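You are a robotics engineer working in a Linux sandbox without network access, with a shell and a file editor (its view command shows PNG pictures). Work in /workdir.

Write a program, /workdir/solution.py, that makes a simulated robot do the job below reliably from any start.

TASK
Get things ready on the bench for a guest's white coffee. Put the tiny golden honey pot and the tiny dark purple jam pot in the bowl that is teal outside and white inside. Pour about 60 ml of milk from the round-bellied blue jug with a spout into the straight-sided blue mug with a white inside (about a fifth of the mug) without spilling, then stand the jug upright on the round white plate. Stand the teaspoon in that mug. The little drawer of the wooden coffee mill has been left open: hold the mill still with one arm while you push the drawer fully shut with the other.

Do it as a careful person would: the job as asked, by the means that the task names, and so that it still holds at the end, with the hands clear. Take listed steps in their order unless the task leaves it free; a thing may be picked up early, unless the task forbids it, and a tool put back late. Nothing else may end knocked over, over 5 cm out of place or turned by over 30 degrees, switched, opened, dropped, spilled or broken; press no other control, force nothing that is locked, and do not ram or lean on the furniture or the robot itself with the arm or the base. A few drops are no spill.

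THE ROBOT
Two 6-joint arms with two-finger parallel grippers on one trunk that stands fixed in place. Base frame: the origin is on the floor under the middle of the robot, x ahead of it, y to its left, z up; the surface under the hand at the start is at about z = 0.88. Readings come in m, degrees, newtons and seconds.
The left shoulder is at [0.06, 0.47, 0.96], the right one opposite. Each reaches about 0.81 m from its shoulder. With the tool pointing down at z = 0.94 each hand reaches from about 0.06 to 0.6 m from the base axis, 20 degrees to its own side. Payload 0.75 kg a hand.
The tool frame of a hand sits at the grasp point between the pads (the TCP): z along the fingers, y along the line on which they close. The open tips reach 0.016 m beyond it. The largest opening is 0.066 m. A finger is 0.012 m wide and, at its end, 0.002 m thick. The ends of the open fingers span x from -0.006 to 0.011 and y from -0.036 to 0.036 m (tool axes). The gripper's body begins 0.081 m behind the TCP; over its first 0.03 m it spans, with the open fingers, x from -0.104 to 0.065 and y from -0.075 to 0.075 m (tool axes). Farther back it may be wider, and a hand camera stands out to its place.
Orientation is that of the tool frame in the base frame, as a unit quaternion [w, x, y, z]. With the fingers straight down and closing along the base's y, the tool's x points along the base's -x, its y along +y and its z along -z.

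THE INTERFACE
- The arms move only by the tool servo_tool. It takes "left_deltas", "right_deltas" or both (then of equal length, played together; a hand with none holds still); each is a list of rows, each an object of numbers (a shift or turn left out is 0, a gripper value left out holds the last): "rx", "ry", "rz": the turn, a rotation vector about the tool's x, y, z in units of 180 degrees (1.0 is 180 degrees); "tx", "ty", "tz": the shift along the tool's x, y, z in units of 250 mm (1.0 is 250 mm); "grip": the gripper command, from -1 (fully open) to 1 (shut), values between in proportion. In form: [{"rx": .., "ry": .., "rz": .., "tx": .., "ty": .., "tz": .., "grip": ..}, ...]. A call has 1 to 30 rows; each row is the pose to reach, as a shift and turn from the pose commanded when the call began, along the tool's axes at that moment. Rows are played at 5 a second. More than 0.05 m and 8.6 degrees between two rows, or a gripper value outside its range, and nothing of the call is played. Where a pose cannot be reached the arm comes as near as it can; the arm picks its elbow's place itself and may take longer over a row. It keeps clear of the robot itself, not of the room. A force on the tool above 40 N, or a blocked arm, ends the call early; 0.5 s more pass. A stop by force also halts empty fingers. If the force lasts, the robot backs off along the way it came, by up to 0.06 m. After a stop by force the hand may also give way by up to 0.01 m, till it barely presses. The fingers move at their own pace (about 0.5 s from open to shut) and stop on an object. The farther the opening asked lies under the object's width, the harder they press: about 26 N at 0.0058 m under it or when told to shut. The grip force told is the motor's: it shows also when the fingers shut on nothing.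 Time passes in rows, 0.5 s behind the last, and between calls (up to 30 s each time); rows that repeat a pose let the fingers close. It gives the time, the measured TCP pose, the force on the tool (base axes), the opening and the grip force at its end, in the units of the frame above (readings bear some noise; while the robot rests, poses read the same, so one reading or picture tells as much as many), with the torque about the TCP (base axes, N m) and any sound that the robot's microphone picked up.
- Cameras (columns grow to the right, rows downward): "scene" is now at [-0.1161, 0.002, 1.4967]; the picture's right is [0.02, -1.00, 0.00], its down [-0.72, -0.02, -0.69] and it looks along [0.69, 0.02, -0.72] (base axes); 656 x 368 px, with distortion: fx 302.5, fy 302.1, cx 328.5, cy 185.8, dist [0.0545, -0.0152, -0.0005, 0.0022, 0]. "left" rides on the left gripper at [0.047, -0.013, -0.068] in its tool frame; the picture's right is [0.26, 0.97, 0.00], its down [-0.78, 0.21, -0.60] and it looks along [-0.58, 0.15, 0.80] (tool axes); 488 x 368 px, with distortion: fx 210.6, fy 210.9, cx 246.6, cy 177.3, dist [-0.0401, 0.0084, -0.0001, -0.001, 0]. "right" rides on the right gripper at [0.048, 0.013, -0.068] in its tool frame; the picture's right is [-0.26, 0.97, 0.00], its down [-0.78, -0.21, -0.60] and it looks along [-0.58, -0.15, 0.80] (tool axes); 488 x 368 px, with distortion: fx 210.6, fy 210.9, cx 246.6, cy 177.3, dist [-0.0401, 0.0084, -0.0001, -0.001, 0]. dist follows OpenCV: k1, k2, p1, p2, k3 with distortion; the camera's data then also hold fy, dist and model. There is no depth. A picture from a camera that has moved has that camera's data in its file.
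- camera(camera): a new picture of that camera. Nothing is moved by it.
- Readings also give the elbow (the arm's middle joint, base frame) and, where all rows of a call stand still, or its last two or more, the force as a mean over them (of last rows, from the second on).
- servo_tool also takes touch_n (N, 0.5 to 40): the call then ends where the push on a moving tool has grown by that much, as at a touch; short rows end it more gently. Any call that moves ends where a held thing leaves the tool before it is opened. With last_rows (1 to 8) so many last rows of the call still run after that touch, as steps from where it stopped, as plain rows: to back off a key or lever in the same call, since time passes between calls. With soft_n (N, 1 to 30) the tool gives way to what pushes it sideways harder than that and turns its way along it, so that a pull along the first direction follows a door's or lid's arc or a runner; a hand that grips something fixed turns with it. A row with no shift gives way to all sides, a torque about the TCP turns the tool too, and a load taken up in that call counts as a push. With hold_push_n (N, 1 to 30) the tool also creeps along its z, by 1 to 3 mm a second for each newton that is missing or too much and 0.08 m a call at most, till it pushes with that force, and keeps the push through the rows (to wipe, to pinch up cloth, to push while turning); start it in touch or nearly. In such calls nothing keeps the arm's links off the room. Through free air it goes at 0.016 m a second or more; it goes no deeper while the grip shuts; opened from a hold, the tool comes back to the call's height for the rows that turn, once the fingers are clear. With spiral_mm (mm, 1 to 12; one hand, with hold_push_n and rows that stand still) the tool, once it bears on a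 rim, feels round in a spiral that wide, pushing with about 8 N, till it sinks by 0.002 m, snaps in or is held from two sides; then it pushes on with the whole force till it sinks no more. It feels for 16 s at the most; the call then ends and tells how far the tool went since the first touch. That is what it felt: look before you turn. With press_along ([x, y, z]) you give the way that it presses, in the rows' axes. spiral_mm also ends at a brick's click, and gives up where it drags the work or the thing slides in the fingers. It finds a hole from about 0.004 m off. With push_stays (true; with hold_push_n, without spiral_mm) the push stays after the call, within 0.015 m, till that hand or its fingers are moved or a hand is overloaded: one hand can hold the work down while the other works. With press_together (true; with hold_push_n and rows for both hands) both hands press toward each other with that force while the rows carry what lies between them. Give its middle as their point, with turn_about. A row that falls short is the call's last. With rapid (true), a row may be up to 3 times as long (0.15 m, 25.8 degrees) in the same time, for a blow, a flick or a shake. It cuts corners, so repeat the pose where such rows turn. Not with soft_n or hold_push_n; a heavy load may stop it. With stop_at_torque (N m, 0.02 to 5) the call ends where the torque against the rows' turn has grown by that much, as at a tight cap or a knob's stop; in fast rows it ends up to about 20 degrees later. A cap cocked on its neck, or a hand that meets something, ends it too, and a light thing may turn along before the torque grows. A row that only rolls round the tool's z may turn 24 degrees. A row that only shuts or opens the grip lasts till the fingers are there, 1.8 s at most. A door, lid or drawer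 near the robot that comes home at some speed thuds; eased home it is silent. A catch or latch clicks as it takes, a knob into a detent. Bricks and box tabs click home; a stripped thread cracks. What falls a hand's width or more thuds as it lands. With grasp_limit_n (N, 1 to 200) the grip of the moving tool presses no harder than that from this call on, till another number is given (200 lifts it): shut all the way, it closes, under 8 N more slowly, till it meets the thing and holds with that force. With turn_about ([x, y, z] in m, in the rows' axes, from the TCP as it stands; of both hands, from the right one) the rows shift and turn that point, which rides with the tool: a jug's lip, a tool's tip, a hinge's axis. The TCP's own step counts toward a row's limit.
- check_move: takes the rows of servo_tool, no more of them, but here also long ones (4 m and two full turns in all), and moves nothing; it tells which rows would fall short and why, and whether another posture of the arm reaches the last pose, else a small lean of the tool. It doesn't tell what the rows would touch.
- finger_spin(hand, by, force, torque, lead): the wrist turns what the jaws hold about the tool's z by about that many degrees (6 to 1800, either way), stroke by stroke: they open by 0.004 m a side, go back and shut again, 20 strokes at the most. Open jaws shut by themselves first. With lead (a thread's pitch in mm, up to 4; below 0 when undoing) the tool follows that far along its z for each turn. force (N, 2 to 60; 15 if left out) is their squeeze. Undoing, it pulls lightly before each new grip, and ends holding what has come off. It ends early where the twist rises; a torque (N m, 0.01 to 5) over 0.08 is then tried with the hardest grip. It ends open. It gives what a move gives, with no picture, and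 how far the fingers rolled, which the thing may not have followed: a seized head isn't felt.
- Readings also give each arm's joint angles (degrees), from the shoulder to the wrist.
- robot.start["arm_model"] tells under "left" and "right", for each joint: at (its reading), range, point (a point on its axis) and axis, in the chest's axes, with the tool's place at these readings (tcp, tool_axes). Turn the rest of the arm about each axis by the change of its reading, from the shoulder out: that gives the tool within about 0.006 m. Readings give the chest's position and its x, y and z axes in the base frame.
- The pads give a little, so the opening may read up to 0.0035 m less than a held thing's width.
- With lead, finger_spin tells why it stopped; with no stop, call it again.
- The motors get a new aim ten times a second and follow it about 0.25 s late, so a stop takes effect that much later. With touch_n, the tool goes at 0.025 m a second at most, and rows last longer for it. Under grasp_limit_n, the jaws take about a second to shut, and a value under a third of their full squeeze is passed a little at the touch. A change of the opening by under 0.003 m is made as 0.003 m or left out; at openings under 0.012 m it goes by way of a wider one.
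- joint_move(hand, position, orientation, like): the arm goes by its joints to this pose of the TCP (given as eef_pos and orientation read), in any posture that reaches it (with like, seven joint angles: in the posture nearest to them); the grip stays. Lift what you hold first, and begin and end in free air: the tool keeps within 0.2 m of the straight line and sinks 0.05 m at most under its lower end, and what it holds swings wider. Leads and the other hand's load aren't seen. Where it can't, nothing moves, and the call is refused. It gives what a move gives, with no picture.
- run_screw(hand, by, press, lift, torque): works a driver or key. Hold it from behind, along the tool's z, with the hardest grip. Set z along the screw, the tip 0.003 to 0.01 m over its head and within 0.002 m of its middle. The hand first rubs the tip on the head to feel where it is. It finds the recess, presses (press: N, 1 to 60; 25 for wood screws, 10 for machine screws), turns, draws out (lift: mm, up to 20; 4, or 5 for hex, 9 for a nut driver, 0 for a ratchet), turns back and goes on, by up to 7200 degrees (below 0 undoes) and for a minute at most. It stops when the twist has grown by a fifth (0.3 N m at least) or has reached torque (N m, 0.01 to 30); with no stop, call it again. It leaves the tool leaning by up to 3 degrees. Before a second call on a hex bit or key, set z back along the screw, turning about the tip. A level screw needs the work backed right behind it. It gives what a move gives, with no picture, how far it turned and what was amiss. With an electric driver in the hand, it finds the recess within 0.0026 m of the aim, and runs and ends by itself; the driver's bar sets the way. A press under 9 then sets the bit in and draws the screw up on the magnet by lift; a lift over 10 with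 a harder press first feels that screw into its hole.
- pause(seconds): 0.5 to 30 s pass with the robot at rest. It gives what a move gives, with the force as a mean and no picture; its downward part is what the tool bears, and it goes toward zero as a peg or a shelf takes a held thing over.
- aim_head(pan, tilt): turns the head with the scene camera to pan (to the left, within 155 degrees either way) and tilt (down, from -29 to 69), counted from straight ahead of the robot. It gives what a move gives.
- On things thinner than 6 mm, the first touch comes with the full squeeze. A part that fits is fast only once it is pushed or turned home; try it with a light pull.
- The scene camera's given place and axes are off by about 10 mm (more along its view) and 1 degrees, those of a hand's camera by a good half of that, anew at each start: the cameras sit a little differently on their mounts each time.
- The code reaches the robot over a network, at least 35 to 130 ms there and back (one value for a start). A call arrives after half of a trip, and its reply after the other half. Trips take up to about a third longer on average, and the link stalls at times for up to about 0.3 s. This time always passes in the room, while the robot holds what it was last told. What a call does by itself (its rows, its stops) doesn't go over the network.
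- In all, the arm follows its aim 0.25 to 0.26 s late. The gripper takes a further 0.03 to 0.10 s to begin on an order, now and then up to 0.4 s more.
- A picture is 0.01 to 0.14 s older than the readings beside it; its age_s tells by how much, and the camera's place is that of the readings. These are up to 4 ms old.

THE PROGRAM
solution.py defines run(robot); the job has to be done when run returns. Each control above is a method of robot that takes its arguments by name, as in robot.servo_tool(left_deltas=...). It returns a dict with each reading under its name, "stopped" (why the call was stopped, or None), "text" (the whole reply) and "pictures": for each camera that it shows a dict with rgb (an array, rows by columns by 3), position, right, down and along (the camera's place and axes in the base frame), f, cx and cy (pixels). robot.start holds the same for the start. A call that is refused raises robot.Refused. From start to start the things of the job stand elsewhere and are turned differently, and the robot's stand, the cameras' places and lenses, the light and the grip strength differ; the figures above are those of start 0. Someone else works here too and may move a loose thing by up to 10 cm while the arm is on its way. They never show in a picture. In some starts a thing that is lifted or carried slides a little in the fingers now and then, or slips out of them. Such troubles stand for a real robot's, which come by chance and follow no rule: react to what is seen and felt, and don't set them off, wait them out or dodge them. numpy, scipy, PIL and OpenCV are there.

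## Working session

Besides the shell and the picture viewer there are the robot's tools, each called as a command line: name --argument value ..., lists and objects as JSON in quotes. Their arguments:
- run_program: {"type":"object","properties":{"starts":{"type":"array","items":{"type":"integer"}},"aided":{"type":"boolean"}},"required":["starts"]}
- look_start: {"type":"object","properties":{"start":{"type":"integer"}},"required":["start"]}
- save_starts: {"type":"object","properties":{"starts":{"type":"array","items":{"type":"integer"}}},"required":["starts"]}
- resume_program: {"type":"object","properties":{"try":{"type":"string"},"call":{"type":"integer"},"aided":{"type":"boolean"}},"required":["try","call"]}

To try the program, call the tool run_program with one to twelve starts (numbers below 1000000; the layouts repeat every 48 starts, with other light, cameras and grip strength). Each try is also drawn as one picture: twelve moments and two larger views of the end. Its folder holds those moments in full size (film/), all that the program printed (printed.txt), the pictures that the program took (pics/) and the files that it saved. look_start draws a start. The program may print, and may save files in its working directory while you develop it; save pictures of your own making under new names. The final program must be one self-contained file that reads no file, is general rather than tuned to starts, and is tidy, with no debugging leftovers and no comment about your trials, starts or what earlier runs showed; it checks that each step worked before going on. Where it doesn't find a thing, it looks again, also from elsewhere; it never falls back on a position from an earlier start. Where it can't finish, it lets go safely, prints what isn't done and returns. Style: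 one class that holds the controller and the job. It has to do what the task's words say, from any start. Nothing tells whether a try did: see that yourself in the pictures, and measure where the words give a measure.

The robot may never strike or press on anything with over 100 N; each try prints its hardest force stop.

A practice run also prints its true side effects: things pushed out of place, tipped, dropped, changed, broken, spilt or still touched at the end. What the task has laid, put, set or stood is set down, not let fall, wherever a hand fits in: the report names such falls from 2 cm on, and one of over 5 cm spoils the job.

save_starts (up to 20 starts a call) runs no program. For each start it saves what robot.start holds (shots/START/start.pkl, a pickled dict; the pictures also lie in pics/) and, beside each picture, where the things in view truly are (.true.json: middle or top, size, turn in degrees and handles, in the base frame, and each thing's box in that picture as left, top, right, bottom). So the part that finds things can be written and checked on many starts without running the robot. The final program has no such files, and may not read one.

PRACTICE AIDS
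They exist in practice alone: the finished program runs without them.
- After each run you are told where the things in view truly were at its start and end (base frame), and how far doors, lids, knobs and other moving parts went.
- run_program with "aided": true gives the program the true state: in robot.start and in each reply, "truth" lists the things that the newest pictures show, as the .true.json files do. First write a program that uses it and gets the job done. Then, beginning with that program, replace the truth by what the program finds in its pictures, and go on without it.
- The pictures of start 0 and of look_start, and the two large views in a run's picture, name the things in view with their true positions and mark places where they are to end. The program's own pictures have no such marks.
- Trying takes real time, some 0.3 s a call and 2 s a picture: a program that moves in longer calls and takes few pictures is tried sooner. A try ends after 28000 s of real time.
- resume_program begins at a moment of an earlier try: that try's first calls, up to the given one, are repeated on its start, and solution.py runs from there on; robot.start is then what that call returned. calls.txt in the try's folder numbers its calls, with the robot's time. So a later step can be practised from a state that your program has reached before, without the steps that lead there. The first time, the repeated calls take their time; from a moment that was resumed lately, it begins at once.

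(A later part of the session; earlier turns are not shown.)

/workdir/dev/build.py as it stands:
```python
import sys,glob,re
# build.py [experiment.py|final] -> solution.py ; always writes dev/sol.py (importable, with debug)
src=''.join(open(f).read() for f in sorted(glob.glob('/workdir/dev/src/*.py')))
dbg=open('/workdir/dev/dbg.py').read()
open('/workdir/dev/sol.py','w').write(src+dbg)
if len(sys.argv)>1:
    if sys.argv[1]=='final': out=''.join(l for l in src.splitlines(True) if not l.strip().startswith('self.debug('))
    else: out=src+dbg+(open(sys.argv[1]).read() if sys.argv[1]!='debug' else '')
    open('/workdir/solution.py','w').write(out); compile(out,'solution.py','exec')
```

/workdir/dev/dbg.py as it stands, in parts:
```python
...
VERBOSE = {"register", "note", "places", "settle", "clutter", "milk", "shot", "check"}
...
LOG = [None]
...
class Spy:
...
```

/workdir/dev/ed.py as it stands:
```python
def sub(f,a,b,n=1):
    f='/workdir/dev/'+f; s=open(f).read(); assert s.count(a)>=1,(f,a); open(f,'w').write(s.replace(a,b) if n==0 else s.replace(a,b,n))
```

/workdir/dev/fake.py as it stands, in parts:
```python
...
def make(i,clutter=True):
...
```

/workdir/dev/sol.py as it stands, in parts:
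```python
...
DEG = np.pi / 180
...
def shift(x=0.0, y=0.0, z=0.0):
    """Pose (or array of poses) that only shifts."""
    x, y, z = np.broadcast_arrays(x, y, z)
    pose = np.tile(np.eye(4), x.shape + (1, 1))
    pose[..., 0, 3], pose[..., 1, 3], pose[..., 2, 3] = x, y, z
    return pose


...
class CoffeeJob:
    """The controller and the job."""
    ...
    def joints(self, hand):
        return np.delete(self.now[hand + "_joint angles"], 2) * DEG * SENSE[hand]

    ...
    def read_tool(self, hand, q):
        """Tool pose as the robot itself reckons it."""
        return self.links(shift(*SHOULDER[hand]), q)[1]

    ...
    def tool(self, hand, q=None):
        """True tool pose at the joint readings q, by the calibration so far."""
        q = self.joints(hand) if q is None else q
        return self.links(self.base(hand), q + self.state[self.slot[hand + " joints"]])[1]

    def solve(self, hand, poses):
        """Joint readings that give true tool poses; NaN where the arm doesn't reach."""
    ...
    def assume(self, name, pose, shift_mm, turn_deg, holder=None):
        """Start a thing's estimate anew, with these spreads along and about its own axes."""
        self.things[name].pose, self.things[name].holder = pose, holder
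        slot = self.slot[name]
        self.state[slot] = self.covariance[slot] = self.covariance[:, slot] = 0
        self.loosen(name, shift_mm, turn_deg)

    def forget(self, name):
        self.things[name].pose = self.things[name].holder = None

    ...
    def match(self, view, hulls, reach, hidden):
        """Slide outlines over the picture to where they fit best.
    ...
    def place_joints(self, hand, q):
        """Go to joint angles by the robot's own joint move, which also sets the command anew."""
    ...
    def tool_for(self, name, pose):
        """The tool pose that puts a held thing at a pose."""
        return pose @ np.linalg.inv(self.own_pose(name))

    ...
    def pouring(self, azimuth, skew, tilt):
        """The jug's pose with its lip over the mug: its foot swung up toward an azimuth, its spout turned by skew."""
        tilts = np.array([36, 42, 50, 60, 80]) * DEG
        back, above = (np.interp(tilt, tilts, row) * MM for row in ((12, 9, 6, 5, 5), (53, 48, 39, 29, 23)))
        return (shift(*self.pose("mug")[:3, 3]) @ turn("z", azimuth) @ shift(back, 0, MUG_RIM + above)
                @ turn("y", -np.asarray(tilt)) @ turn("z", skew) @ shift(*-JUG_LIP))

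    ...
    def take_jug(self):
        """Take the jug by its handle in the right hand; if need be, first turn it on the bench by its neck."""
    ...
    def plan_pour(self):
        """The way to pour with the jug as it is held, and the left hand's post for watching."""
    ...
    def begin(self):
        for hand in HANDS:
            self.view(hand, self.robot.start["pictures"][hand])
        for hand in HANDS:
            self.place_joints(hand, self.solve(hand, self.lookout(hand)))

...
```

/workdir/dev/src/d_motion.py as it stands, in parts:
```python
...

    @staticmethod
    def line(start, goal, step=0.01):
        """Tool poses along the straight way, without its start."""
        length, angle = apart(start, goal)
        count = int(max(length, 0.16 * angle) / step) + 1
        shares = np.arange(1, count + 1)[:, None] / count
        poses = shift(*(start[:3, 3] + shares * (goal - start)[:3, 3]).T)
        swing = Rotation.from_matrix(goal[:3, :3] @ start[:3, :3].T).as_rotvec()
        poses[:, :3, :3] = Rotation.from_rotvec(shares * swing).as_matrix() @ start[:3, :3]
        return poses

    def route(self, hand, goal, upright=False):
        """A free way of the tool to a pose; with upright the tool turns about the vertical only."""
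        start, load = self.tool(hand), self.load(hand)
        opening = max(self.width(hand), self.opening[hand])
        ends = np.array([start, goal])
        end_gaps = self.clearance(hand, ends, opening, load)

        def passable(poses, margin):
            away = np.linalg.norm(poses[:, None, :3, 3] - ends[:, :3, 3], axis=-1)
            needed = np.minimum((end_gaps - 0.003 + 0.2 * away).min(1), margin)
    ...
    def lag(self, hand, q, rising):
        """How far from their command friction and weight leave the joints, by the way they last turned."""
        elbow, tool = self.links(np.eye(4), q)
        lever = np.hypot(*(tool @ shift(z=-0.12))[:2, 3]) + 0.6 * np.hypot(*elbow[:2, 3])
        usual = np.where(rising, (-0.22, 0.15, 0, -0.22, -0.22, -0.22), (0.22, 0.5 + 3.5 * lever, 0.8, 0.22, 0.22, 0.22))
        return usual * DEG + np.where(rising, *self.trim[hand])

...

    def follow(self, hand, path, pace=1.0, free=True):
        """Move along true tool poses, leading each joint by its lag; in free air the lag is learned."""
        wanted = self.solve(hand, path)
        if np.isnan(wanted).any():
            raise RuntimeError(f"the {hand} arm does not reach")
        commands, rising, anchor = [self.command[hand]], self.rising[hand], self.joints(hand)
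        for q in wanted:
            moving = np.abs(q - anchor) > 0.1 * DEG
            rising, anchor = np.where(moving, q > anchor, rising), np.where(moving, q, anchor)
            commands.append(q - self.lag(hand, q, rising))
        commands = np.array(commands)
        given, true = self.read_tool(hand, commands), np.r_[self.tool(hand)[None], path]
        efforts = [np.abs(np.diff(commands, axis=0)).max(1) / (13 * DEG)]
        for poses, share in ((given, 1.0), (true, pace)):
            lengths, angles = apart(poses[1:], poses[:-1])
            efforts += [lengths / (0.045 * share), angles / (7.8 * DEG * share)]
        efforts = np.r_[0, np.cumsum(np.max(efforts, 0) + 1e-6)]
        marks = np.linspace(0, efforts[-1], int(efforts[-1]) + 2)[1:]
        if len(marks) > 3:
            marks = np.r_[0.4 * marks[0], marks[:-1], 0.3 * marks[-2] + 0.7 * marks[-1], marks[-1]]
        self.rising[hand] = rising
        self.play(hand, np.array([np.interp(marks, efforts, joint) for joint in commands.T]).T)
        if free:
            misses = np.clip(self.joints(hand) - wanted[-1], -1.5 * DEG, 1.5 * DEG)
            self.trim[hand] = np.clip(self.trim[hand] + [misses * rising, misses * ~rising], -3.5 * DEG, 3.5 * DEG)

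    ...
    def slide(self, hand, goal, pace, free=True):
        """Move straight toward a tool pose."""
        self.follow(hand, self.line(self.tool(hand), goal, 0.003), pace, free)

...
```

View /tmp/a.png

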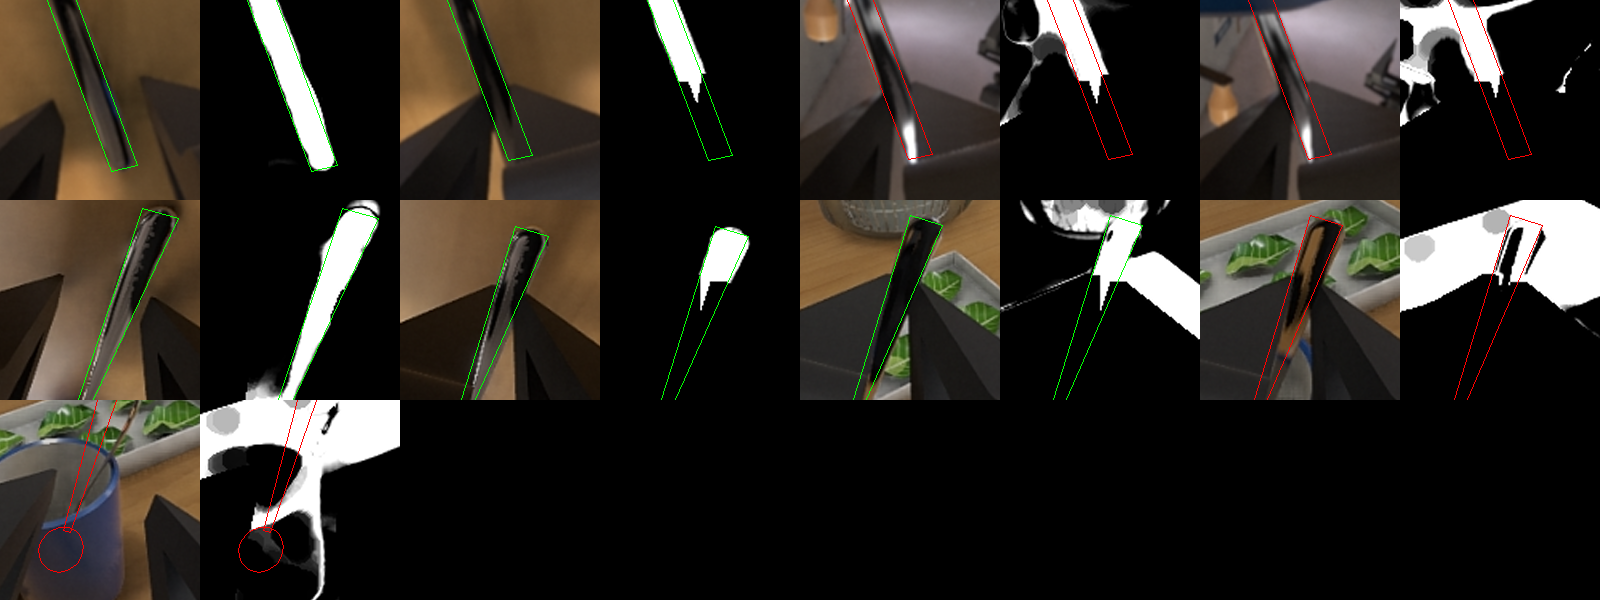

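```bash
cd /workdir; grep -n "STEP pour" -A110 runs/016_start106/log.txt | grep -v "settle\|^[0-9]*-  \[" | sed 's/stopped in row/STOP/; s/; the commanded.*//' | cut -c1-215 | head -64; cat dev/t_job.py dev/fake.py
```

```text
117: t=70.6 STEP pour the milk
119-      #67 servo l n=9 t=73.5 p=[0.2655, 0.3647, 1.1644] w=0.0535 g=0.2 F=[1.7, -0.1, -9.2] q=[18, -28, 98, 11, 100, -42] 
121-      #68 servo l n=1 t=74.6 p=[0.2648, 0.3643, 1.165] w=0.0655 g=0.2 F=[1.0, 1.5, -10.9] q=[18, -28, 98, 11, 100, -42] 
122- t=74.6 prospects [0.0042 0.0041 0.0061 0.0059 0.0047 0.0045]
123- t=74.6 handle grasps [-1.     -1.     -1.      0.      0.0088  0.0022]
124-      #69 servo r n=13 t=77.9 p=[0.4032, 0.0097, 0.9962] w=0.03 g=0.0 F=[-24.5, -26.0, -10.0] q=[47, 46, 34, 23, 90, -66] 
127-      #71 servo r n=2 t=79.3 p=[0.3971, 0.0218, 0.9688] w=0.03 g=0.0 F=[6.2, 6.9, 8.1] q=[48, 47, 37, 23, 86, -66] 
130-      #73 servo r n=2 t=80.6 p=[0.3919, 0.034, 0.9439] w=0.03 g=0.0 F=[5.8, 5.8, 7.0] q=[49, 48, 39, 23, 82, -68] 
134-      #75 servo r n=1 t=81.9 p=[0.3919, 0.0343, 0.9433] w=0.0062 g=33.5 F=[2.8, 0.4, 6.3] q=[49, 49, 39, 23, 82, -68] 
135- t=81.9 gripped jug 0.0062 33.5
136-      #76 servo r n=3 t=83.6 p=[0.3914, 0.033, 0.965] w=0.0062 g=33.0 F=[12.7, 13.9, 3.1] q=[50, 50, 32, 22, 88, -65] STOP 3 (right hand): the force on the tool passed its limit at 40 N (the readings are from af
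137-      #77 joint r n=0 t=84.5 p=[0.3922, 0.0317, 0.9637] w=0.0062 g=32.9 F=[-6.0, -8.0, -1.9] q=[50, 50, 32, 21, 88, -65]  stops so far: 1, the hardest at 40 N
138-      #78 servo r n=2 t=85.5 p=[0.3918, 0.033, 0.9646] w=0.0062 g=33.3 F=[-22.8, -27.4, -11.7] q=[50, 50, 32, 22, 88, -65]  stops so far: 1, the hardest at 40 N
140- t=85.5 pour plan 0.0065 [320. -24.] [0.491 0.024 1.155]
141-      #80 servo r n=23 t=87.3 p=[0.387, 0.0293, 0.9517] w=0.0059 g=32.7 F=[-23.4, -27.8, -11.7] q=[50, 49, 36, 21, 86, -64] STOP 3 (right hand): the force on the tool passed its limit at 40 N (the readings are f
142-      #81 joint r n=0 t=88.2 p=[0.3893, 0.0321, 0.9547] w=0.0059 g=33.1 F=[-22.6, -27.1, -10.0] q=[50, 49, 36, 21, 86, -64]  stops so far: 2, the hardest at 40 N
143-      #82 servo r n=30 t=89.9 p=[0.3867, 0.0301, 0.9552] w=0.0059 g=32.8 F=[8.6, 10.4, 3.1] q=[50, 49, 36, 21, 86, -64] STOP 4 (right hand): the force on the tool passed its limit at 40 N (the readings are from 
144-      #83 joint r n=0 t=90.8 p=[0.3891, 0.0334, 0.9592] w=0.0059 g=33.4 F=[-11.5, -15.1, -5.1] q=[50, 49, 35, 21, 86, -64]  stops so far: 3, the hardest at 40 N
145-      #84 servo r n=30 t=92.7 p=[0.3857, 0.0296, 0.9588] w=0.0059 g=32.5 F=[-6.5, -7.1, -2.9] q=[50, 48, 36, 21, 86, -64] STOP 7 (right hand): the force on the tool passed its limit at 40 N (the readings are fro
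146-      #85 joint r n=0 t=93.6 p=[0.3877, 0.0321, 0.963] w=0.0059 g=32.5 F=[-23.0, -27.1, -10.3] q=[50, 48, 36, 21, 86, -64]  stops so far: 4, the hardest at 40 N
147- t=93.6 TROUBLE the right arm was stopped: STOP 7 (right hand): the force on the tool passed its limit at 40 N (the readings are from after the stop)
149- t=93.6 pour plan 0.0065 [320. -24.] [0.491 0.024 1.155]
150-      #87 servo r n=23 t=95.6 p=[0.383, 0.0261, 0.9574] w=0.0059 g=33.4 F=[-23.8, -28.0, -12.8] q=[50, 47, 39, 21, 85, -64] STOP 3 (right hand): the force on the tool passed its limit at 40 N (the readings are f
151-      #88 joint r n=0 t=96.4 p=[0.3858, 0.0297, 0.9613] w=0.0059 g=33.2 F=[-13.5, -16.8, -5.7] q=[50, 47, 38, 21, 85, -64]  stops so far: 5, the hardest at 40 N
152-      #89 servo r n=30 t=97.9 p=[0.3829, 0.0261, 0.9597] w=0.0059 g=32.8 F=[-22.0, -25.9, -10.3] q=[50, 46, 40, 21, 85, -64] STOP 5 (right hand): the force on the tool passed its limit at 40 N (the readings are 
153-      #90 joint r n=0 t=98.8 p=[0.3865, 0.0301, 0.9617] w=0.0059 g=33.1 F=[8.3, 9.3, 3.6] q=[50, 47, 39, 21, 84, -64]  stops so far: 6, the hardest at 40 N
154-      #91 servo r n=30 t=101.0 p=[0.3831, 0.0268, 0.9642] w=0.0059 g=33.1 F=[-4.2, -6.0, -1.0] q=[50, 46, 39, 21, 85, -64] STOP 8 (right hand): the force on the tool passed its limit at 40 N (the readings are fr
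155-      #92 joint r n=0 t=101.9 p=[0.3866, 0.0294, 0.9658] w=0.0059 g=33.5 F=[-1.6, -3.6, -1.5] q=[50, 46, 39, 21, 84, -64]  stops so far: 7, the hardest at 40 N
156- t=101.9 TROUBLE the right arm was stopped: STOP 8 (right hand): the force on the tool passed its limit at 40 N (the readings are from after the stop)
158- t=101.9 pour plan 0.0065 [320. -24.] [0.491 0.024 1.155]
159-      #94 servo r n=22 t=103.9 p=[0.3871, 0.0162, 0.9577] w=0.0059 g=33.0 F=[-21.0, -25.2, -10.7] q=[50, 45, 43, 20, 84, -64] STOP 3 (right hand): the force on the tool passed its limit at 40 N (the readings are
160-      #95 joint r n=0 t=104.8 p=[0.3887, 0.0191, 0.9591] w=0.0059 g=33.2 F=[-12.6, -12.7, -5.5] q=[50, 45, 42, 20, 83, -64]  stops so far: 8, the hardest at 40 N
161-      #96 servo r n=30 t=111.4 p=[0.4414, -0.1669, 1.1279] w=0.0059 g=32.3 F=[9.2, 7.9, 7.9] q=[38, 22, 47, 1, 100, -71]  stops so far: 8, the hardest at 40 N
162-      #97 servo r n=14 t=114.8 p=[0.5285, -0.1613, 1.042] w=0.0059 g=33.0 F=[-25.2, -17.7, -14.3] q=[35, 33, 47, -5, 85, -85]  stops so far: 8, the hardest at 40 N
165-      #99 servo l n=19 t=119.7 p=[0.4964, 0.033, 1.1414] w=0.0655 g=0.0 F=[-11.1, 13.0, -6.7] q=[50, 28, 47, -19, 63, -131]  stops so far: 8, the hardest at 40 N
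168-      #101 servo r n=1 t=120.7 p=[0.5282, -0.1661, 1.0317] w=0.0059 g=33.2 F=[2.5, 2.7, 2.9] q=[34, 33, 47, -4, 86, -87]  stops so far: 8, the hardest at 40 N
169-      #102 servo r n=1 t=121.6 p=[0.5292, -0.1655, 1.0335] w=0.0059 g=33.3 F=[-24.6, -16.5, -15.3] q=[34, 34, 47, -4, 86, -87]  stops so far: 8, the hardest at 40 N
171-      #103 servo r n=9 t=124.0 p=[0.518, -0.1546, 1.0333] w=0.0059 g=32.7 F=[24.7, 22.2, 4.1] q=[42, 29, 57, -23, 78, -80]  stops so far: 8, the hardest at 40 N
172-      #104 pause r n=0 t=127.2 p=[0.5175, -0.1546, 1.0337] w=0.0059 g=33.0 F=[20.8, 18.4, 2.2] q=[42, 29, 57, -23, 78, -80]  stops so far: 8, the hardest at 40 N
174-      #106 servo r n=7 t=129.6 p=[0.5285, -0.1624, 1.0385] w=0.0056 g=33.1 F=[-7.5, -4.1, -4.6] q=[35, 33, 47, -5, 85, -86]  stops so far: 8, the hardest at 40 N
175-      #107 pause r n=0 t=131.2 p=[0.5288, -0.1624, 1.0385] w=0.0056 g=33.3 F=[-15.6, -10.8, -10.1] q=[35, 33, 47, -5, 85, -86]  stops so far: 8, the hardest at 40 N
177-  MILK [50] level 6.0 ml 0 strength 0.042 lowest 6.0 clear 1.00 tilt 37.6
178- t=131.2 portion 54.0 52.1 0
179-      #109 servo r n=10 t=134.1 p=[0.513, -0.1521, 1.0479] w=0.0056 g=33.0 F=[22.0, 22.5, 3.7] q=[46, 27, 61, -31, 75, -74]  stops so far: 8, the hardest at 40 N
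180-      #110 pause r n=0 t=137.3 p=[0.5126, -0.1523, 1.0483] w=0.0056 g=33.4 F=[18.0, 19.0, 1.7] q=[46, 27, 62, -31, 75, -74]  stops so far: 8, the hardest at 40 N
182-      #112 servo r n=8 t=139.8 p=[0.5294, -0.1671, 1.036] w=0.0056 g=33.1 F=[-24.0, -15.1, -14.3] q=[34, 32, 48, -3, 84, -87]  stops so far: 8, the hardest at 40 N
183-      #113 pause r n=0 t=141.4 p=[0.5296, -0.1671, 1.0361] w=0.0056 g=32.6 F=[-18.2, -10.5, -10.4] q=[34, 32, 48, -3, 84, -87]  stops so far: 8, the hardest at 40 N
185-  MILK [52] level 14.5 ml 30 strength 0.078 lowest 6.0 clear 1.00 tilt 36.3
186- t=141.4 portion 61.1 61.2 30
187-      #115 servo r n=13 t=144.9 p=[0.5093, -0.1489, 1.0514] w=0.0056 g=33.2 F=[21.2, 22.3, 3.0] q=[48, 26, 64, -37, 74, -72]  stops so far: 8, the hardest at 40 N
188-      #116 pause r n=0 t=148.0 p=[0.5088, -0.1485, 1.0525] w=0.0056 g=32.8 F=[12.2, 12.2, -2.9] q=[48, 26, 64, -37, 74, -72]  stops so far: 8, the hardest at 40 N
190-      #118 servo r n=9 t=150.7 p=[0.5299, -0.1661, 1.0364] w=0.0056 g=33.4 F=[-26.3, -17.2, -16.2] q=[34, 32, 49, -3, 84, -87]  stops so far: 8, the hardest at 40 N
191-      #119 pause r n=0 t=152.3 p=[0.5301, -0.1658, 1.0366] w=0.0056 g=32.6 F=[-24.1, -14.3, -13.3] q=[34, 32, 48, -3, 84, -87]  stops so far: 8, the hardest at 40 N
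193-  MILK [54] level 22.5 ml 57 strength 0.099 lowest 6.0 clear 1.00 tilt 35.7
194- t=152.3 portion 66.8 66.8 57
195-      #121 servo l n=19 t=157.1 p=[0.267, 0.368, 1.1601] w=0.0655 g=0.0 F=[9.0, -4.8, 5.7] q=[18, -27, 98, 10, 100, -43]  stops so far: 8, the hardest at 40 N
197- t=157.1 STEP stand the jug on the plate
199-      #123 servo r n=12 t=160.4 p=[0.4814, -0.3001, 0.9948] w=0.0056 g=32.8 F=[-1.8, 0.5, -0.2] q=[10, 25, 73, 29, 93, -112]  stops so far: 8, the hardest at 40 N
202-      #125 servo r n=1 t=161.7 p=[0.4821, -0.299, 1.001] w=0.0056 g=33.0 F=[3.5, 0.6, -11.0] q=[11, 24, 72, 27, 93, -111]  stops so far: 8, the hardest at 40 N
204-      #126 servo r n=3 t=163.0 p=[0.4824, -0.2968, 0.9609] w=0.0056 g=33.1 F=[5.3, 1.3, 3.4] q=[10, 26, 77, 28, 88, -114]  stops so far: 8, the hardest at 40 N
207-      #128 servo r n=1 t=164.1 p=[0.48, -0.2982, 0.957] w=0.0056 g=33.0 F=[25.3, 3.6, -2.4] q=[11, 26, 78, 27, 87, -114]  stops so far: 8, the hardest at 40 N
208-      #129 servo r n=1 t=164.9 p=[0.4824, -0.2974, 0.9651] w=0.0056 g=32.7 F=[-1.2, -0.5, -13.8] q=[11, 25, 77, 27, 87, -114]  stops so far: 8, the hardest at 40 N
209-      #130 servo r n=1 t=165.8 p=[0.4788, -0.2971, 0.9617] w=0.0056 g=33.2 F=[6.0, 1.3, 2.9] q=[11, 25, 78, 27, 87, -114]  stops so far: 8, the hardest at 40 N
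211-      #131 servo r n=3 t=167.0 p=[0.4816, -0.2969, 0.9504] w=0.0056 g=33.0 F=[2.8, 0.3, 5.9] q=[11, 26, 79, 27, 85, -115]  stops so far: 8, the hardest at 40 N
from fake import *
import sys,io,contextlib
sol.VERBOSE.clear(); sol.VERBOSE.add('note'); sol.SAVE[0]=False
ids=[int(a) for a in sys.argv[1:] if a!='v'] or range(48)
for i in ids:
    J,R=make(i); t=time.process_time(); o=io.StringIO()
    with contextlib.redirect_stdout(o): J.run()
    L=o.getvalue().splitlines()
    if 'v' in sys.argv: print('\n'.join(L))
    pick=lambda k:[l.split(k)[1] for l in L if k in l]
    n=lambda k,c:' '.join(x.strip()[:c] for x in pick(k))
    print(i,f"t={R.t:.0f} cpu={time.process_time()-t:.0f} q3={R.minq:.0f}",'J',n('choose jug',1),n('pour plan',21).split(']')[0],'S',n('choose spoon',1),'M',n('mill plan',9)[:20],*sorted(set(pick('TROUBLE'))),L[-1] if L[-1]!='All done.' else '',flush=True)
    if 0: print(i,f"t={R.t:.0f} cpu={time.process_time()-t:.0f} q3={R.minq:.0f}",'jug',[x.split()[0] for x in pick('choose jug')],[x[:22] for x in pick('pour plan')],'spoon',[x[:14] for x in pick('choose spoon')],'mill',[x[:14] for x in pick('mill plan')],sorted(set(pick('TROUBLE'))),L[-1] if L[-1]!='All done.' else '',flush=True)
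# kinematic stand-in for the robot: checks planning on true layouts, no pictures
from t_find import *
import sol
class Fake:
    class Refused(Exception): pass
    def __init__(s,i):
        s.start=load(i); s.r=dict(s.start); s.t=0; s.calls=0; s.cmd={}; s.J=None; s.rows=0; s.minq=99; s.maxtilt=0
    def setq(s,h,q): s.r=dict(s.r); s.r[h+'_joint angles']=np.insert(q*SENSE[h]/DEG,2,0).tolist(); s.r['stopped']=None; s.r['time']=round(s.t,1); s.calls+=1; s.minq=min(s.minq,q[2]/DEG); return s.r
    def joint_move(s,hand,position,orientation,like):
        q=np.delete(like,2)*DEG*SENSE[hand]; s.cmd[hand]=s.J.read_tool(hand,q); s.t+=2; return s.setq(hand,q)
    def servo_tool(s,**k):
        h='left' if 'left_deltas' in k else 'right'; rows=k[h+'_deltas']; assert 1<=len(rows)<=30
        P=np.array([np.eye(4)]+[nudge(np.r_[np.array([r['tx'],r['ty'],r['tz']])*.25,np.array([r['rx'],r['ry'],r['rz']])*np.pi]) for r in rows])
        l,a=apart(P[1:],P[:-1]); assert l.max()<.05 and a.max()<8.6*DEG,(l.max(),a.max()/DEG)
        s.cmd[h]=s.cmd[h]@P[-1]; s.t+=.6+.2*len(rows); w=.033*(1-rows[-1]['grip'])
        if w<.001:
            tip=(s.J.tool(h)@shift(*TIP))[:3,3]; w=0
            for n,o,r,ww in (('jug',(0,0,.078),.012,.059),('jug',(.039,0,.053),.01,.006),('honey',(0,0,.017),.01,.04),('jam',(0,0,.017),.01,.04),('spoon',(-.085,0,.003),.015,.006),('mill',(0,0,.155),.06,.003),('mill',(0,0,.104),.09,.01)):
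                if np.linalg.norm((s.J.pose(n)@shift(*o))[:3,3]-tip)<r: w=ww
        s.r[h+'_width']=w
        return s.setq(h,s.last(h))
    def pause(s,seconds): s.t+=seconds; return s.r
    def aim_head(s,pan,tilt): s.r=dict(s.r); s.r['head pan, tilt']=[pan,tilt]; return s.r
def make(i,clutter=True):
    R=Fake(i); J=CoffeeJob(R); R.J=J; T=truth(i)
    for n in NAMES: J.assume(n,truepose(n,T),0,0)
    J.assume('drawer',shift(y=-.06),0,0,'mill')
    J.mount={h:np.linalg.inv(J.read_tool(h,J.joints(h)))@np.r_[np.array([R.start['pictures'][h][k] for k in('right','down','along','position')]).T,[[0,0,0,1]]] for h in HANDS}
    if clutter:
        v=J.view('scene',R.start['pictures']['scene']); J.register(v); J.map_clutter(v)
    play=J.play
    def play2(h,c,**k): R.last=lambda h:c[-1]; play(h,c,**k)
    J.play=play2; J.lag=lambda h,q,r:np.zeros(6)
    J.glance=lambda *a:None; J.survey=lambda *a:[J.park(h) for h in HANDS]; J.look=lambda *a,**k:Record(seen={},gone=[])
    def pause(seconds): R.t+=seconds; R.maxtilt=max(R.maxtilt,tilt_of(J.pose('jug'))/DEG); return R.r
    R.pause=pause; J.milk_in_mug=lambda *a:max(0,(R.maxtilt-61)*4.2)
    J.lettering=J.streak_in_mug=lambda *a:1; J.view=lambda *a:None; J.register=lambda *a:Record(seen={},gone=[])
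    J.begin=lambda:[J.place_joints(h,J.solve(h,J.lookout(h))) for h in HANDS]
    return J,R
```

```bash
cd /workdir/dev; cat > x_sp.py <<'E'

def run(robot):
    J = CoffeeJob(robot); h = "right"
    def show(tag):
        r = J.now; T = [t for t in robot.camera(camera="right").get("truth", []) if "jug" in t["name"]]
        print(tag, r["time"], r["right_eef_pos"], r["right_ft_force"], (J.joints(h) / DEG).round(1), r.get("stopped"), T and (T[0]["centre"], T[0]["tilt"]))
    show("start"); P = J.tool(h)
    for d in ((-.003, -.003, .02), (-.02, -.02, .03), (-.05, -.06, .06), (0, 0, .01), (-.05, -.06, .06)):
        q = J.solve(h, shift(*d) @ P)
        try: J.place_joints(h, q)
        except robot.Refused as e: print(e)
        show(str((q / DEG).round(1)))
    print(J.now["text"][-300:])
E
python3 build.py x_sp.py
```

```text
(no output)
```

resume_program --try "016_start106" --call 79 --aided true

```text
start 106: the program ran to its end; ended at 94 s after 11 calls; force stops 3, the hardest at 40 N; side effects: milk jug is still touched; picture: runs/019_start106/film.png
truly, at the start (base frame, m): small honey pot middle [0.369, 0.308, 0.9], turned -39.0 degrees; bowl top [0.461, 0.47, 0.887], turned -47.0 degrees; small jam pot middle [0.488, 0.256, 0.9], turned 77.0 degrees; milk jug middle [0.381, 0.058, 0.93], turned -65.0 degrees; blue mug middle [0.461, -0.08, 0.924], turned 180.0 degrees; plate top [0.46, -0.26, 0.885], turned 0.0 degrees; coffee mill middle [0.55, 0.116, 0.978], turned -20.0 degrees; coffee mill drawer middle [0.525, 0.05, 0.921], slid to 0.06 (shut 0.0, open 0.075); teaspoon middle [0.37, -0.1, 0.887], turned -90.0 degrees; mug top [0.48, -0.08, 0.886], turned 180.0 degrees; coffee mill crank middle [0.606, 0.095,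 1.101], turned to 0.0 degrees (shut 0.0, open 360.0); plate middle [0.46, -0.26, 0.891], turned 0.0 degrees
truly, at the end (base frame, m): small honey pot middle [0.449, 0.486, 0.908], turned 30.0 degrees; bowl top [0.461, 0.47, 0.887], turned -47.0 degrees; small jam pot middle [0.476, 0.454, 0.91], turned 84.0 degrees; milk jug middle [0.337, -0.005, 0.975], turned -66.0 degrees; blue mug middle [0.461, -0.08, 0.924], turned 180.0 degrees; plate top [0.46, -0.26, 0.885], turned 0.0 degrees; coffee mill middle [0.55, 0.116, 0.978], turned -20.0 degrees; coffee mill drawer middle [0.525, 0.05, 0.921], slid to 0.06 (shut 0.0, open 0.075); teaspoon middle [0.37, -0.1, 0.887], turned -90.0 degrees; plate middle [0.46, -0.26, 0.891], turned 0.0 degrees; coffee mill crank middle [0.606, 0.095, 1.101], turned to 0.0 degrees (shut 0.0, open 360.0); lettuce leaf middle [0.628, -0.17, 0.894], turned -89.0 degrees; teal breakfast bowl middle [0.461, 0.47, 0.911], turned -47.0 degrees; tray of washed lettuce middle [0.665, -0.17, 0.892], turned -90.0 degrees; lettuce leaf middle [0.702, -0.078, 0.892], turned -82.0 degrees; lettuce leaf middle [0.629, -0.263, 0.893], turned -90.0 degrees
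truly, parts that move: coffee mill drawer slides from 0 (shut) to 75 (open) mm: 60 at the start, 60 to 60 on the way, 60 at the end; coffee mill crank turns from 0 (shut) to 360 (open) degrees: 0 at the start, 0 to 0 on the way, 0 at the end
start 85.7 [0.392, 0.0329, 0.9649] [-23.8, -26.8, -11.8] [ 49.6  50.4  31.5  21.5  88.3 -64.9] None ([0.383, 0.055, 0.949], 6)
[ 49.6  50.   28.5  21.5  91.5 -63.6] 87.3 [0.3886, 0.0276, 0.9683] [-2.3, -3.1, -1.2] [ 49.6  50.6  30.1  21.2  91.1 -63.9] stopped (right hand): the force on the tool passed its limit at 40 N (the readings are from after the stop); the commanded pose is now the measured one ([0.379, 0.049, 0.95], 7)
[ 49.8  40.2  44.6  21.5  85.5 -65.8] 88.7 [0.3821, 0.0197, 0.9523] [-24.5, -28.0, -11.2] [ 49.7  48.2  37.5  20.9  88.5 -64.7] stopped (right hand): the force on the tool passed its limit at 40 N (the readings are from after the stop); the commanded pose is now the measured one ([0.373, 0.041, 0.936], 9)
[ 49.5  26.7  62.1  21.7  81.9 -67.5] 90.2 [0.3447, -0.0263, 0.9929] [19.9, 22.8, 1.7] [ 49.6  30.   62.2  21.1  82.  -67.4] None ([0.336, -0.004, 0.976], 8)
[ 49.6  51.4  27.7  21.5  90.9 -63.9] 91.9 [0.3922, 0.0301, 0.958] [-24.3, -28.5, -10.4] [ 49.5  52.1  29.2  21.   90.6 -64.1] None ([0.384, 0.052, 0.938], 7)
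[ 49.5  26.7  62.1  21.7  81.9 -67.5] 94.0 [0.3454, -0.0266, 0.9922] [21.0, 23.8, 1.9] [ 49.5  30.3  61.8  20.9  82.3 -67.2] None ([0.337, -0.005, 0.975], 8)
right_gripper_force: 32.8
right_joint angles: [49.5, 30.3, 0.0, 61.8, 20.9, 82.3, -67.2]
right_elbow: [0.1919, -0.3159, 1.1891]
chest position: [-0.0001, -0.0001, 0.9599]
chest axes: [[1.0, 0.0, 0.0], [0.0, 1.0, 0.0], [0.0, 0.0, 1.0]]
head pan, tilt: [-0.1, 45.9]
stops so far: 3, the hardest at 40 N
```

```bash
cd /workdir/dev; cat > t_q3.py <<'E'
import re,glob,numpy as np
for d in sorted(glob.glob('/workdir/runs/01[3-6]_*')):
    held=False; prev=None; out=[]
    for l in open(d+'/log.txt'):
        if 'gripped jug' in l: held=True
        if 'set down jug' in l: held=False
        m=re.match(r'\s+#(\d+) servo r .* F=(\[.*?\]) q=(\[.*?\])(.*)',l)
        if m:
            q=eval(m[3]); F=np.linalg.norm(eval(m[2]))
            if held and prev and min(q[2],prev[2])<48 and (abs(q[2]-prev[2])>1 or 'stopped' in m[4]): out.append(f"{prev[1]},{prev[2]}>{q[1]},{q[2]}"+('!' if 'stopped' in m[4] else ''))
            prev=q
    print(d[14:],*out[:12])
E
python3 t_q3.py; cat > t_q4.py <<'E'
from fake import *
import io,contextlib
sol.VERBOSE.clear()
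for i in range(48):
    J,R=make(i); J.begin(); J.forget('honey'); J.forget('jam'); J.things['honey'].pose=J.things['jam'].pose=shift(9,9,0); moves=[]
    mv=J.move; J.move=lambda *a:(moves.append(1),mv(*a))[1]
    try:
        J.take_jug(); a=J.joints('right')[2]/DEG; way,post=J.plan_pour()
        q=J.solve('right',J.tool_for('jug',J.pouring(*way,np.array([36,45,55,65,78])*DEG)))
        print(i,len(moves),round(a),(q[:,2]/DEG).round().astype(int).tolist(),end=' | ',flush=True)
    except RuntimeError as e: print(i,e,end=' | ')
E
OMP_NUM_THREADS=1 timeout 550 python3 t_q4.py
```

```text
013_start0 42,50>43,46 43,46>36,41 36,41>27,59 5,99>38,38 38,38>7,96
013_start23 43,47>44,41 35,42>31,51 38,56>41,31 41,31>35,48
013_start29 30,66>39,40 39,40>35,46 35,46>31,56 30,66>33,47 33,47>32,58
013_start37 46,45>46,39 46,39>21,66
014_start0
014_start23
014_start42
014_start47
015_start0
015_start16
015_start3
015_start47
016_start103 46,44>47,36 47,36>46,41! 46,41>45,42! 45,42>45,42! 45,42>42,47! 42,47>42,47! 42,47>41,47! 41,47>29,68!
016_start106 49,39>50,32! 50,32>49,36! 49,36>49,36! 49,36>48,36! 48,36>47,39! 47,39>46,40! 46,40>46,39! 46,39>45,43! 45,43>22,47 34,47>29,57 29,57>33,47 33,47>27,61
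016_start66 39,55>36,45 36,45>37,43 37,44>40,41 40,41>36,44 36,44>42,40 42,40>36,44 36,44>43,39 43,39>36,44 36,44>16,85
016_start71 41,50>42,45 42,45>23,64
016_start85 45,46>46,40 46,40>21,68
016_start90 32,48>33,46 33,46>27,59 27,59>33,46 33,46>26,63 26,63>33,47 33,47>26,67 26,67>32,47 32,47>25,71
016_start95 38,53>34,47 34,47>31,52
016_start99
0 1 41 [65, 69, 74, 78, 81] | 1 0 65 [60, 60, 61, 61, 61] | 2 0 61 [46, 53, 59, 64, 69] | 3 1 88 [50, 60, 69, 76, 83] | 4 0 75 [49, 57, 65, 72, 78] | 5 1 88 [46, 53, 59, 64, 69] | 6 1 56 [46, 52, 59, 64, 69] | 7 1 79 [53, 57, 61, 64, 66] | 8 1 54 [84, 82, 80, 78, 74] | 9 1 61 [60, 67, 74, 80, 85] | 10 0 32 [44, 49, 55, 59, 63] | 11 1 47 [47, 54, 62, 67, 73] | 12 1 45 [44, 45, 47, 48, 48] | 13 0 101 [69, 79, 89, 97, 107] | 14 1 64 [62, 75, 88, 99, 112] | 15 1 94 [54, 66, 78, 87, 97] | 16 0 47 [83, 80, 77, 74, 69] | 17 0 54 [58, 57, 57, 56, 55] | 18 0 24 [42, 45, 48, 51, 53] | 19 0 71 [67, 66, 65, 63, 61] | 20 1 80 [55, 55, 56, 56, 55] | 21 1 58 [48, 60, 71, 80, 89] | 22 1 46 [54, 54, 53, 52, 50] | 23 1 42 [46, 48, 49, 50, 50] | 24 1 72 [47, 60, 71, 80, 90] | 25 1 60 [67, 64, 60, 56, 51] | 26 1 53 [54, 62, 70, 77, 84] | 27 1 75 [48, 49, 51, 52, 53] | 28 1 62 [50, 61, 72, 80, 89] | 29 1 71 [45, 48, 50, 52, 53] | 30 1 65 [45, 59, 71, 81, 92] | 31 1 49 [69, 66, 63, 59, 54] | 32 0 62 [51, 58, 66, 72, 78] | 33 0 91 [48, 66, 81, 93, 107] | 34 0 79 [80, 78, 76, 73, 70] | 35 0 66 [55, 62, 69, 75, 81] | 36 1 88 [46, 53, 59, 64, 69] | 37 1 44 [67, 64, 60, 56, 50] | 38 1 61 [46, 53, 59, 64, 69] | 39 1 72 [57, 70, 83, 93, 105] | 40 1 85 [48, 54, 61, 66, 71] | 41 1 41 [61, 58, 56, 53, 48] | 42 0 76 [46, 53, 59, 64, 69] | 43 1 63 [54, 57, 60, 63, 65] | 44 0 46 [57, 63, 70, 75, 80] | 45 0 77 [77, 83, 90, 95, 101] | 46 1 88 [46, 53, 59, 64, 69] |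 47 1 58 [44, 45, 47, 48, 48] | 
```

```bash
cd /workdir/dev; python3 - <<'E'
from ed import sub
sub('src/d_motion.py','''    def follow(self, hand, path, pace=1.0, free=True):
''','''    @staticmethod
    def take_turns(start, wanted):
        """Joint angles along a way on which a stretched arm never lifts its shoulder while its elbow bends.

        With a load, the friction of that move reads as a large force.
        """
        steps, nod = [start], 0.15 * DEG
        for i, q in enumerate(wanted):
            change = q - steps[-1]
            if steps[-1][2] > 47 * DEG or change[1] > 0 or change[2] < -nod:
                steps.append(q)
            elif np.abs(change).max() > 2 * DEG or i == len(wanted) - 1:
                for goal in np.linspace(steps[-1], q, int(change[2] / (3.5 * DEG)) + 2)[1:]:
                    lifted = goal - nod * np.eye(6)[1]
                    lifted[2] = min(steps[-1][2], goal[2]) - nod
                    steps += [lifted, lifted, goal, goal]
        return np.array(steps[1:])

    def follow(self, hand, path, pace=1.0, free=True):
''')
sub('src/d_motion.py','''            raise RuntimeError(f"the {hand} arm does not reach")
''','''            raise RuntimeError(f"the {hand} arm does not reach")
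        if self.held(hand) == "jug":
            wanted = self.take_turns(self.joints(hand), wanted)
''')
sub('src/d_motion.py','''        given, true = self.read_tool(hand, commands), np.r_[self.tool(hand)[None], path]
        efforts = [np.abs(np.diff(commands, axis=0)).max(1) / (13 * DEG)]
''','''        given, true = self.read_tool(hand, commands), self.tool(hand, np.r_[self.joints(hand)[None], wanted])
        strokes = np.abs(np.diff(commands, axis=0)).max(1)
        efforts = [strokes / (13 * DEG), 1.5 * (strokes == 0)]
''')
E
cat > x_sp.py <<'E'

def run(robot):
    LOG[0] = open("log.txt", "w")
    J = CoffeeJob(Spy(robot)); h = "right"
    def show(tag):
        r = J.now; T = [t for t in robot.camera(camera="right").get("truth", []) if "jug" in t["name"]]
        print(tag, r["time"], r["right_eef_pos"], r["right_ft_force"], (J.joints(h) / DEG).round(1), r.get("stopped"), T and (T[0]["centre"], T[0]["tilt"]))
    J.assume("jug", np.eye(4), 1, 1, h); J.opening[h] = 0
    J.rising[h] = np.array([1, 1, 0, 1, 1, 1], bool); q = J.joints(h); J.place_joints(h, q - J.lag(h, q, J.rising[h]))
    show("start"); P = J.tool(h)
    for d in ((-.03, -.035, .02), (-.004, -.004, .0), (-.012, -.012, .0), (-.012, -.04, .0), (-.05, -.06, .06)):
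        try: J.slide(h, shift(*d) @ P, 0.5)
        except RuntimeError as e: print(e)
        show(str((shift(*d) @ P)[:3, 3].round(4)))
E
python3 build.py x_sp.py
```

```text
(no output)
```

resume_program --try "016_start106" --call 79 --aided true

```text
start 106: the program ran to its end; ended at 108 s after 17 calls; force stops 3, the hardest at 40 N; side effects: milk jug is still touched; picture: runs/020_start106/film.png
truly, at the start (base frame, m): small honey pot middle [0.369, 0.308, 0.9], turned -39.0 degrees; bowl top [0.461, 0.47, 0.887], turned -47.0 degrees; small jam pot middle [0.488, 0.256, 0.9], turned 77.0 degrees; milk jug middle [0.381, 0.058, 0.93], turned -65.0 degrees; blue mug middle [0.461, -0.08, 0.924], turned 180.0 degrees; plate top [0.46, -0.26, 0.885], turned 0.0 degrees; coffee mill middle [0.55, 0.116, 0.978], turned -20.0 degrees; coffee mill drawer middle [0.525, 0.05, 0.921], slid to 0.06 (shut 0.0, open 0.075); teaspoon middle [0.37, -0.1, 0.887], turned -90.0 degrees; mug top [0.48, -0.08, 0.886], turned 180.0 degrees; coffee mill crank middle [0.606, 0.095, 1.101], turned to 0.0 degrees (shut 0.0, open 360.0); plate middle [0.46, -0.26, 0.891], turned 0.0 degrees
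truly, at the end (base frame, m): small honey pot middle [0.449, 0.486, 0.908], turned 30.0 degrees; bowl top [0.461, 0.47, 0.887], turned -47.0 degrees; small jam pot middle [0.476, 0.454, 0.91], turned 84.0 degrees; milk jug middle [0.334, -0.005, 1.003], turned -66.0 degrees; blue mug middle [0.461, -0.08, 0.924], turned 180.0 degrees; plate top [0.46, -0.26, 0.885], turned 0.0 degrees; coffee mill middle [0.55, 0.116, 0.978], turned -20.0 degrees; coffee mill drawer middle [0.525, 0.05, 0.921], slid to 0.06 (shut 0.0, open 0.075); teaspoon middle [0.37, -0.1, 0.887], turned -90.0 degrees; plate middle [0.46, -0.26, 0.891], turned 0.0 degrees; coffee mill crank middle [0.606, 0.095, 1.101], turned to 0.0 degrees (shut 0.0, open 360.0); lettuce leaf middle [0.627, -0.078, 0.894], turned -92.0 degrees; lettuce leaf middle [0.628, -0.17, 0.894], turned -89.0 degrees; teal breakfast bowl middle [0.461, 0.47, 0.911], turned -47.0 degrees; tray of washed lettuce middle [0.665, -0.17, 0.892], turned -90.0 degrees; lettuce leaf middle [0.629, -0.263, 0.893], turned -90.0 degrees
truly, parts that move: coffee mill drawer slides from 0 (shut) to 75 (open) mm: 60 at the start, 60 to 60 on the way, 60 at the end; coffee mill crank turns from 0 (shut) to 360 (open) degrees: 0 at the start, 0 to 0 on the way, 0 at the end
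start 86.5 [0.3915, 0.0336, 0.9587] [-7.2, -9.1, -3.1] [ 49.8  50.9  31.5  21.1  88.2 -64.8] None ([0.382, 0.055, 0.943], 7)
the right arm was stopped: stopped in row 7 (right hand): the force on the tool passed its limit at 40 N (the readings are from after the stop); the commanded pose is now the measured one
[ 0.3614 -0.0013  0.9786] 95.7 [0.3902, 0.0338, 0.9647] [0.9, 0.4, -8.1] [ 50.2  48.9  34.1  20.1  86.4 -65.9] None ([0.382, 0.055, 0.949], 7)
[0.3874 0.0297 0.9586] 97.9 [0.3902, 0.0289, 0.951] [11.7, 13.0, 7.7] [ 49.7  49.4  35.7  21.   86.3 -65.4] None ([0.381, 0.051, 0.935], 7)
[0.3794 0.0217 0.9586] 103.3 [0.3777, 0.0217, 0.9479] [20.6, 21.1, 8.6] [ 50.1  44.4  45.7  21.4  81.7 -67.1] None ([0.369, 0.046, 0.933], 4)
[ 0.3794 -0.0063  0.9586] 105.7 [0.3794, -0.0075, 0.9511] [22.5, 25.4, -0.5] [ 48.   38.7  55.4  21.5  79.3 -70.3] None ([0.371, 0.017, 0.936], 5)
[ 0.3414 -0.0263  1.0186] 107.9 [0.3419, -0.0298, 1.0177] [17.6, 20.9, 0.0] [ 49.6  26.8  62.9  20.8  81.8 -67.5] None ([0.334, -0.005, 1.003], 5)
```

```bash
cd /workdir; cut -c1-170 runs/020_start106/log.txt | sed 's/stopped in row/STOP/'
```

```text
      #1 joint r n=0 t=86.5 p=[0.3915, 0.0336, 0.9587] w=0.0062 g=33.0 F=[-7.2, -9.1, -3.1] q=[50, 51, 32, 21, 88, -65]  stops so far: 1, the hardest at 40 N
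      #2 servo r n=30 t=89.1 p=[0.3904, 0.0325, 0.9524] w=0.0062 g=32.8 F=[-16.3, -18.8, -8.4] q=[50, 50, 34, 21, 87, -65] STOP 9 (right hand): the force on the
      #3 joint r n=0 t=90.0 p=[0.39, 0.0322, 0.9517] w=0.0059 g=33.1 F=[13.7, 16.1, -1.8] q=[50, 50, 34, 20, 87, -66]  stops so far: 2, the hardest at 40 N
      #4 servo r n=30 t=91.8 p=[0.3912, 0.0347, 0.9658] w=0.0059 g=33.0 F=[9.4, 10.6, 2.6] q=[50, 49, 34, 20, 86, -66] STOP 7 (right hand): the force on the too
      #5 joint r n=0 t=92.8 p=[0.3904, 0.0338, 0.9663] w=0.0059 g=32.9 F=[1.1, -0.1, -7.0] q=[50, 49, 34, 20, 87, -66]  stops so far: 3, the hardest at 40 N
      #6 servo r n=30 t=94.8 p=[0.3904, 0.0346, 0.9652] w=0.0059 g=33.0 F=[11.3, 13.4, 3.4] q=[50, 49, 34, 20, 86, -66] STOP 7 (right hand): the force on the to
      #7 joint r n=0 t=95.7 p=[0.3902, 0.0338, 0.9647] w=0.0059 g=32.5 F=[0.9, 0.4, -8.1] q=[50, 49, 34, 20, 86, -66]  stops so far: 4, the hardest at 40 N
      #8 servo r n=7 t=97.9 p=[0.3902, 0.0289, 0.951] w=0.0059 g=33.2 F=[11.7, 13.0, 7.7] q=[50, 49, 36, 21, 86, -65]  stops so far: 4, the hardest at 40 N
      #9 servo r n=23 t=103.3 p=[0.3777, 0.0217, 0.9479] w=0.0059 g=32.8 F=[20.6, 21.1, 8.6] q=[50, 44, 46, 21, 82, -67]  stops so far: 4, the hardest at 40 N
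      #10 servo r n=8 t=105.7 p=[0.3794, -0.0075, 0.9511] w=0.0059 g=33.5 F=[22.5, 25.4, -0.5] q=[48, 39, 55, 22, 79, -70]  stops so far: 4, the hardest at 40 N
      #11 servo r n=6 t=107.9 p=[0.3419, -0.0298, 1.0177] w=0.0059 g=33.2 F=[17.6, 20.9, 0.0] q=[50, 27, 63, 21, 82, -68]  stops so far: 4, the hardest at 40 N
```

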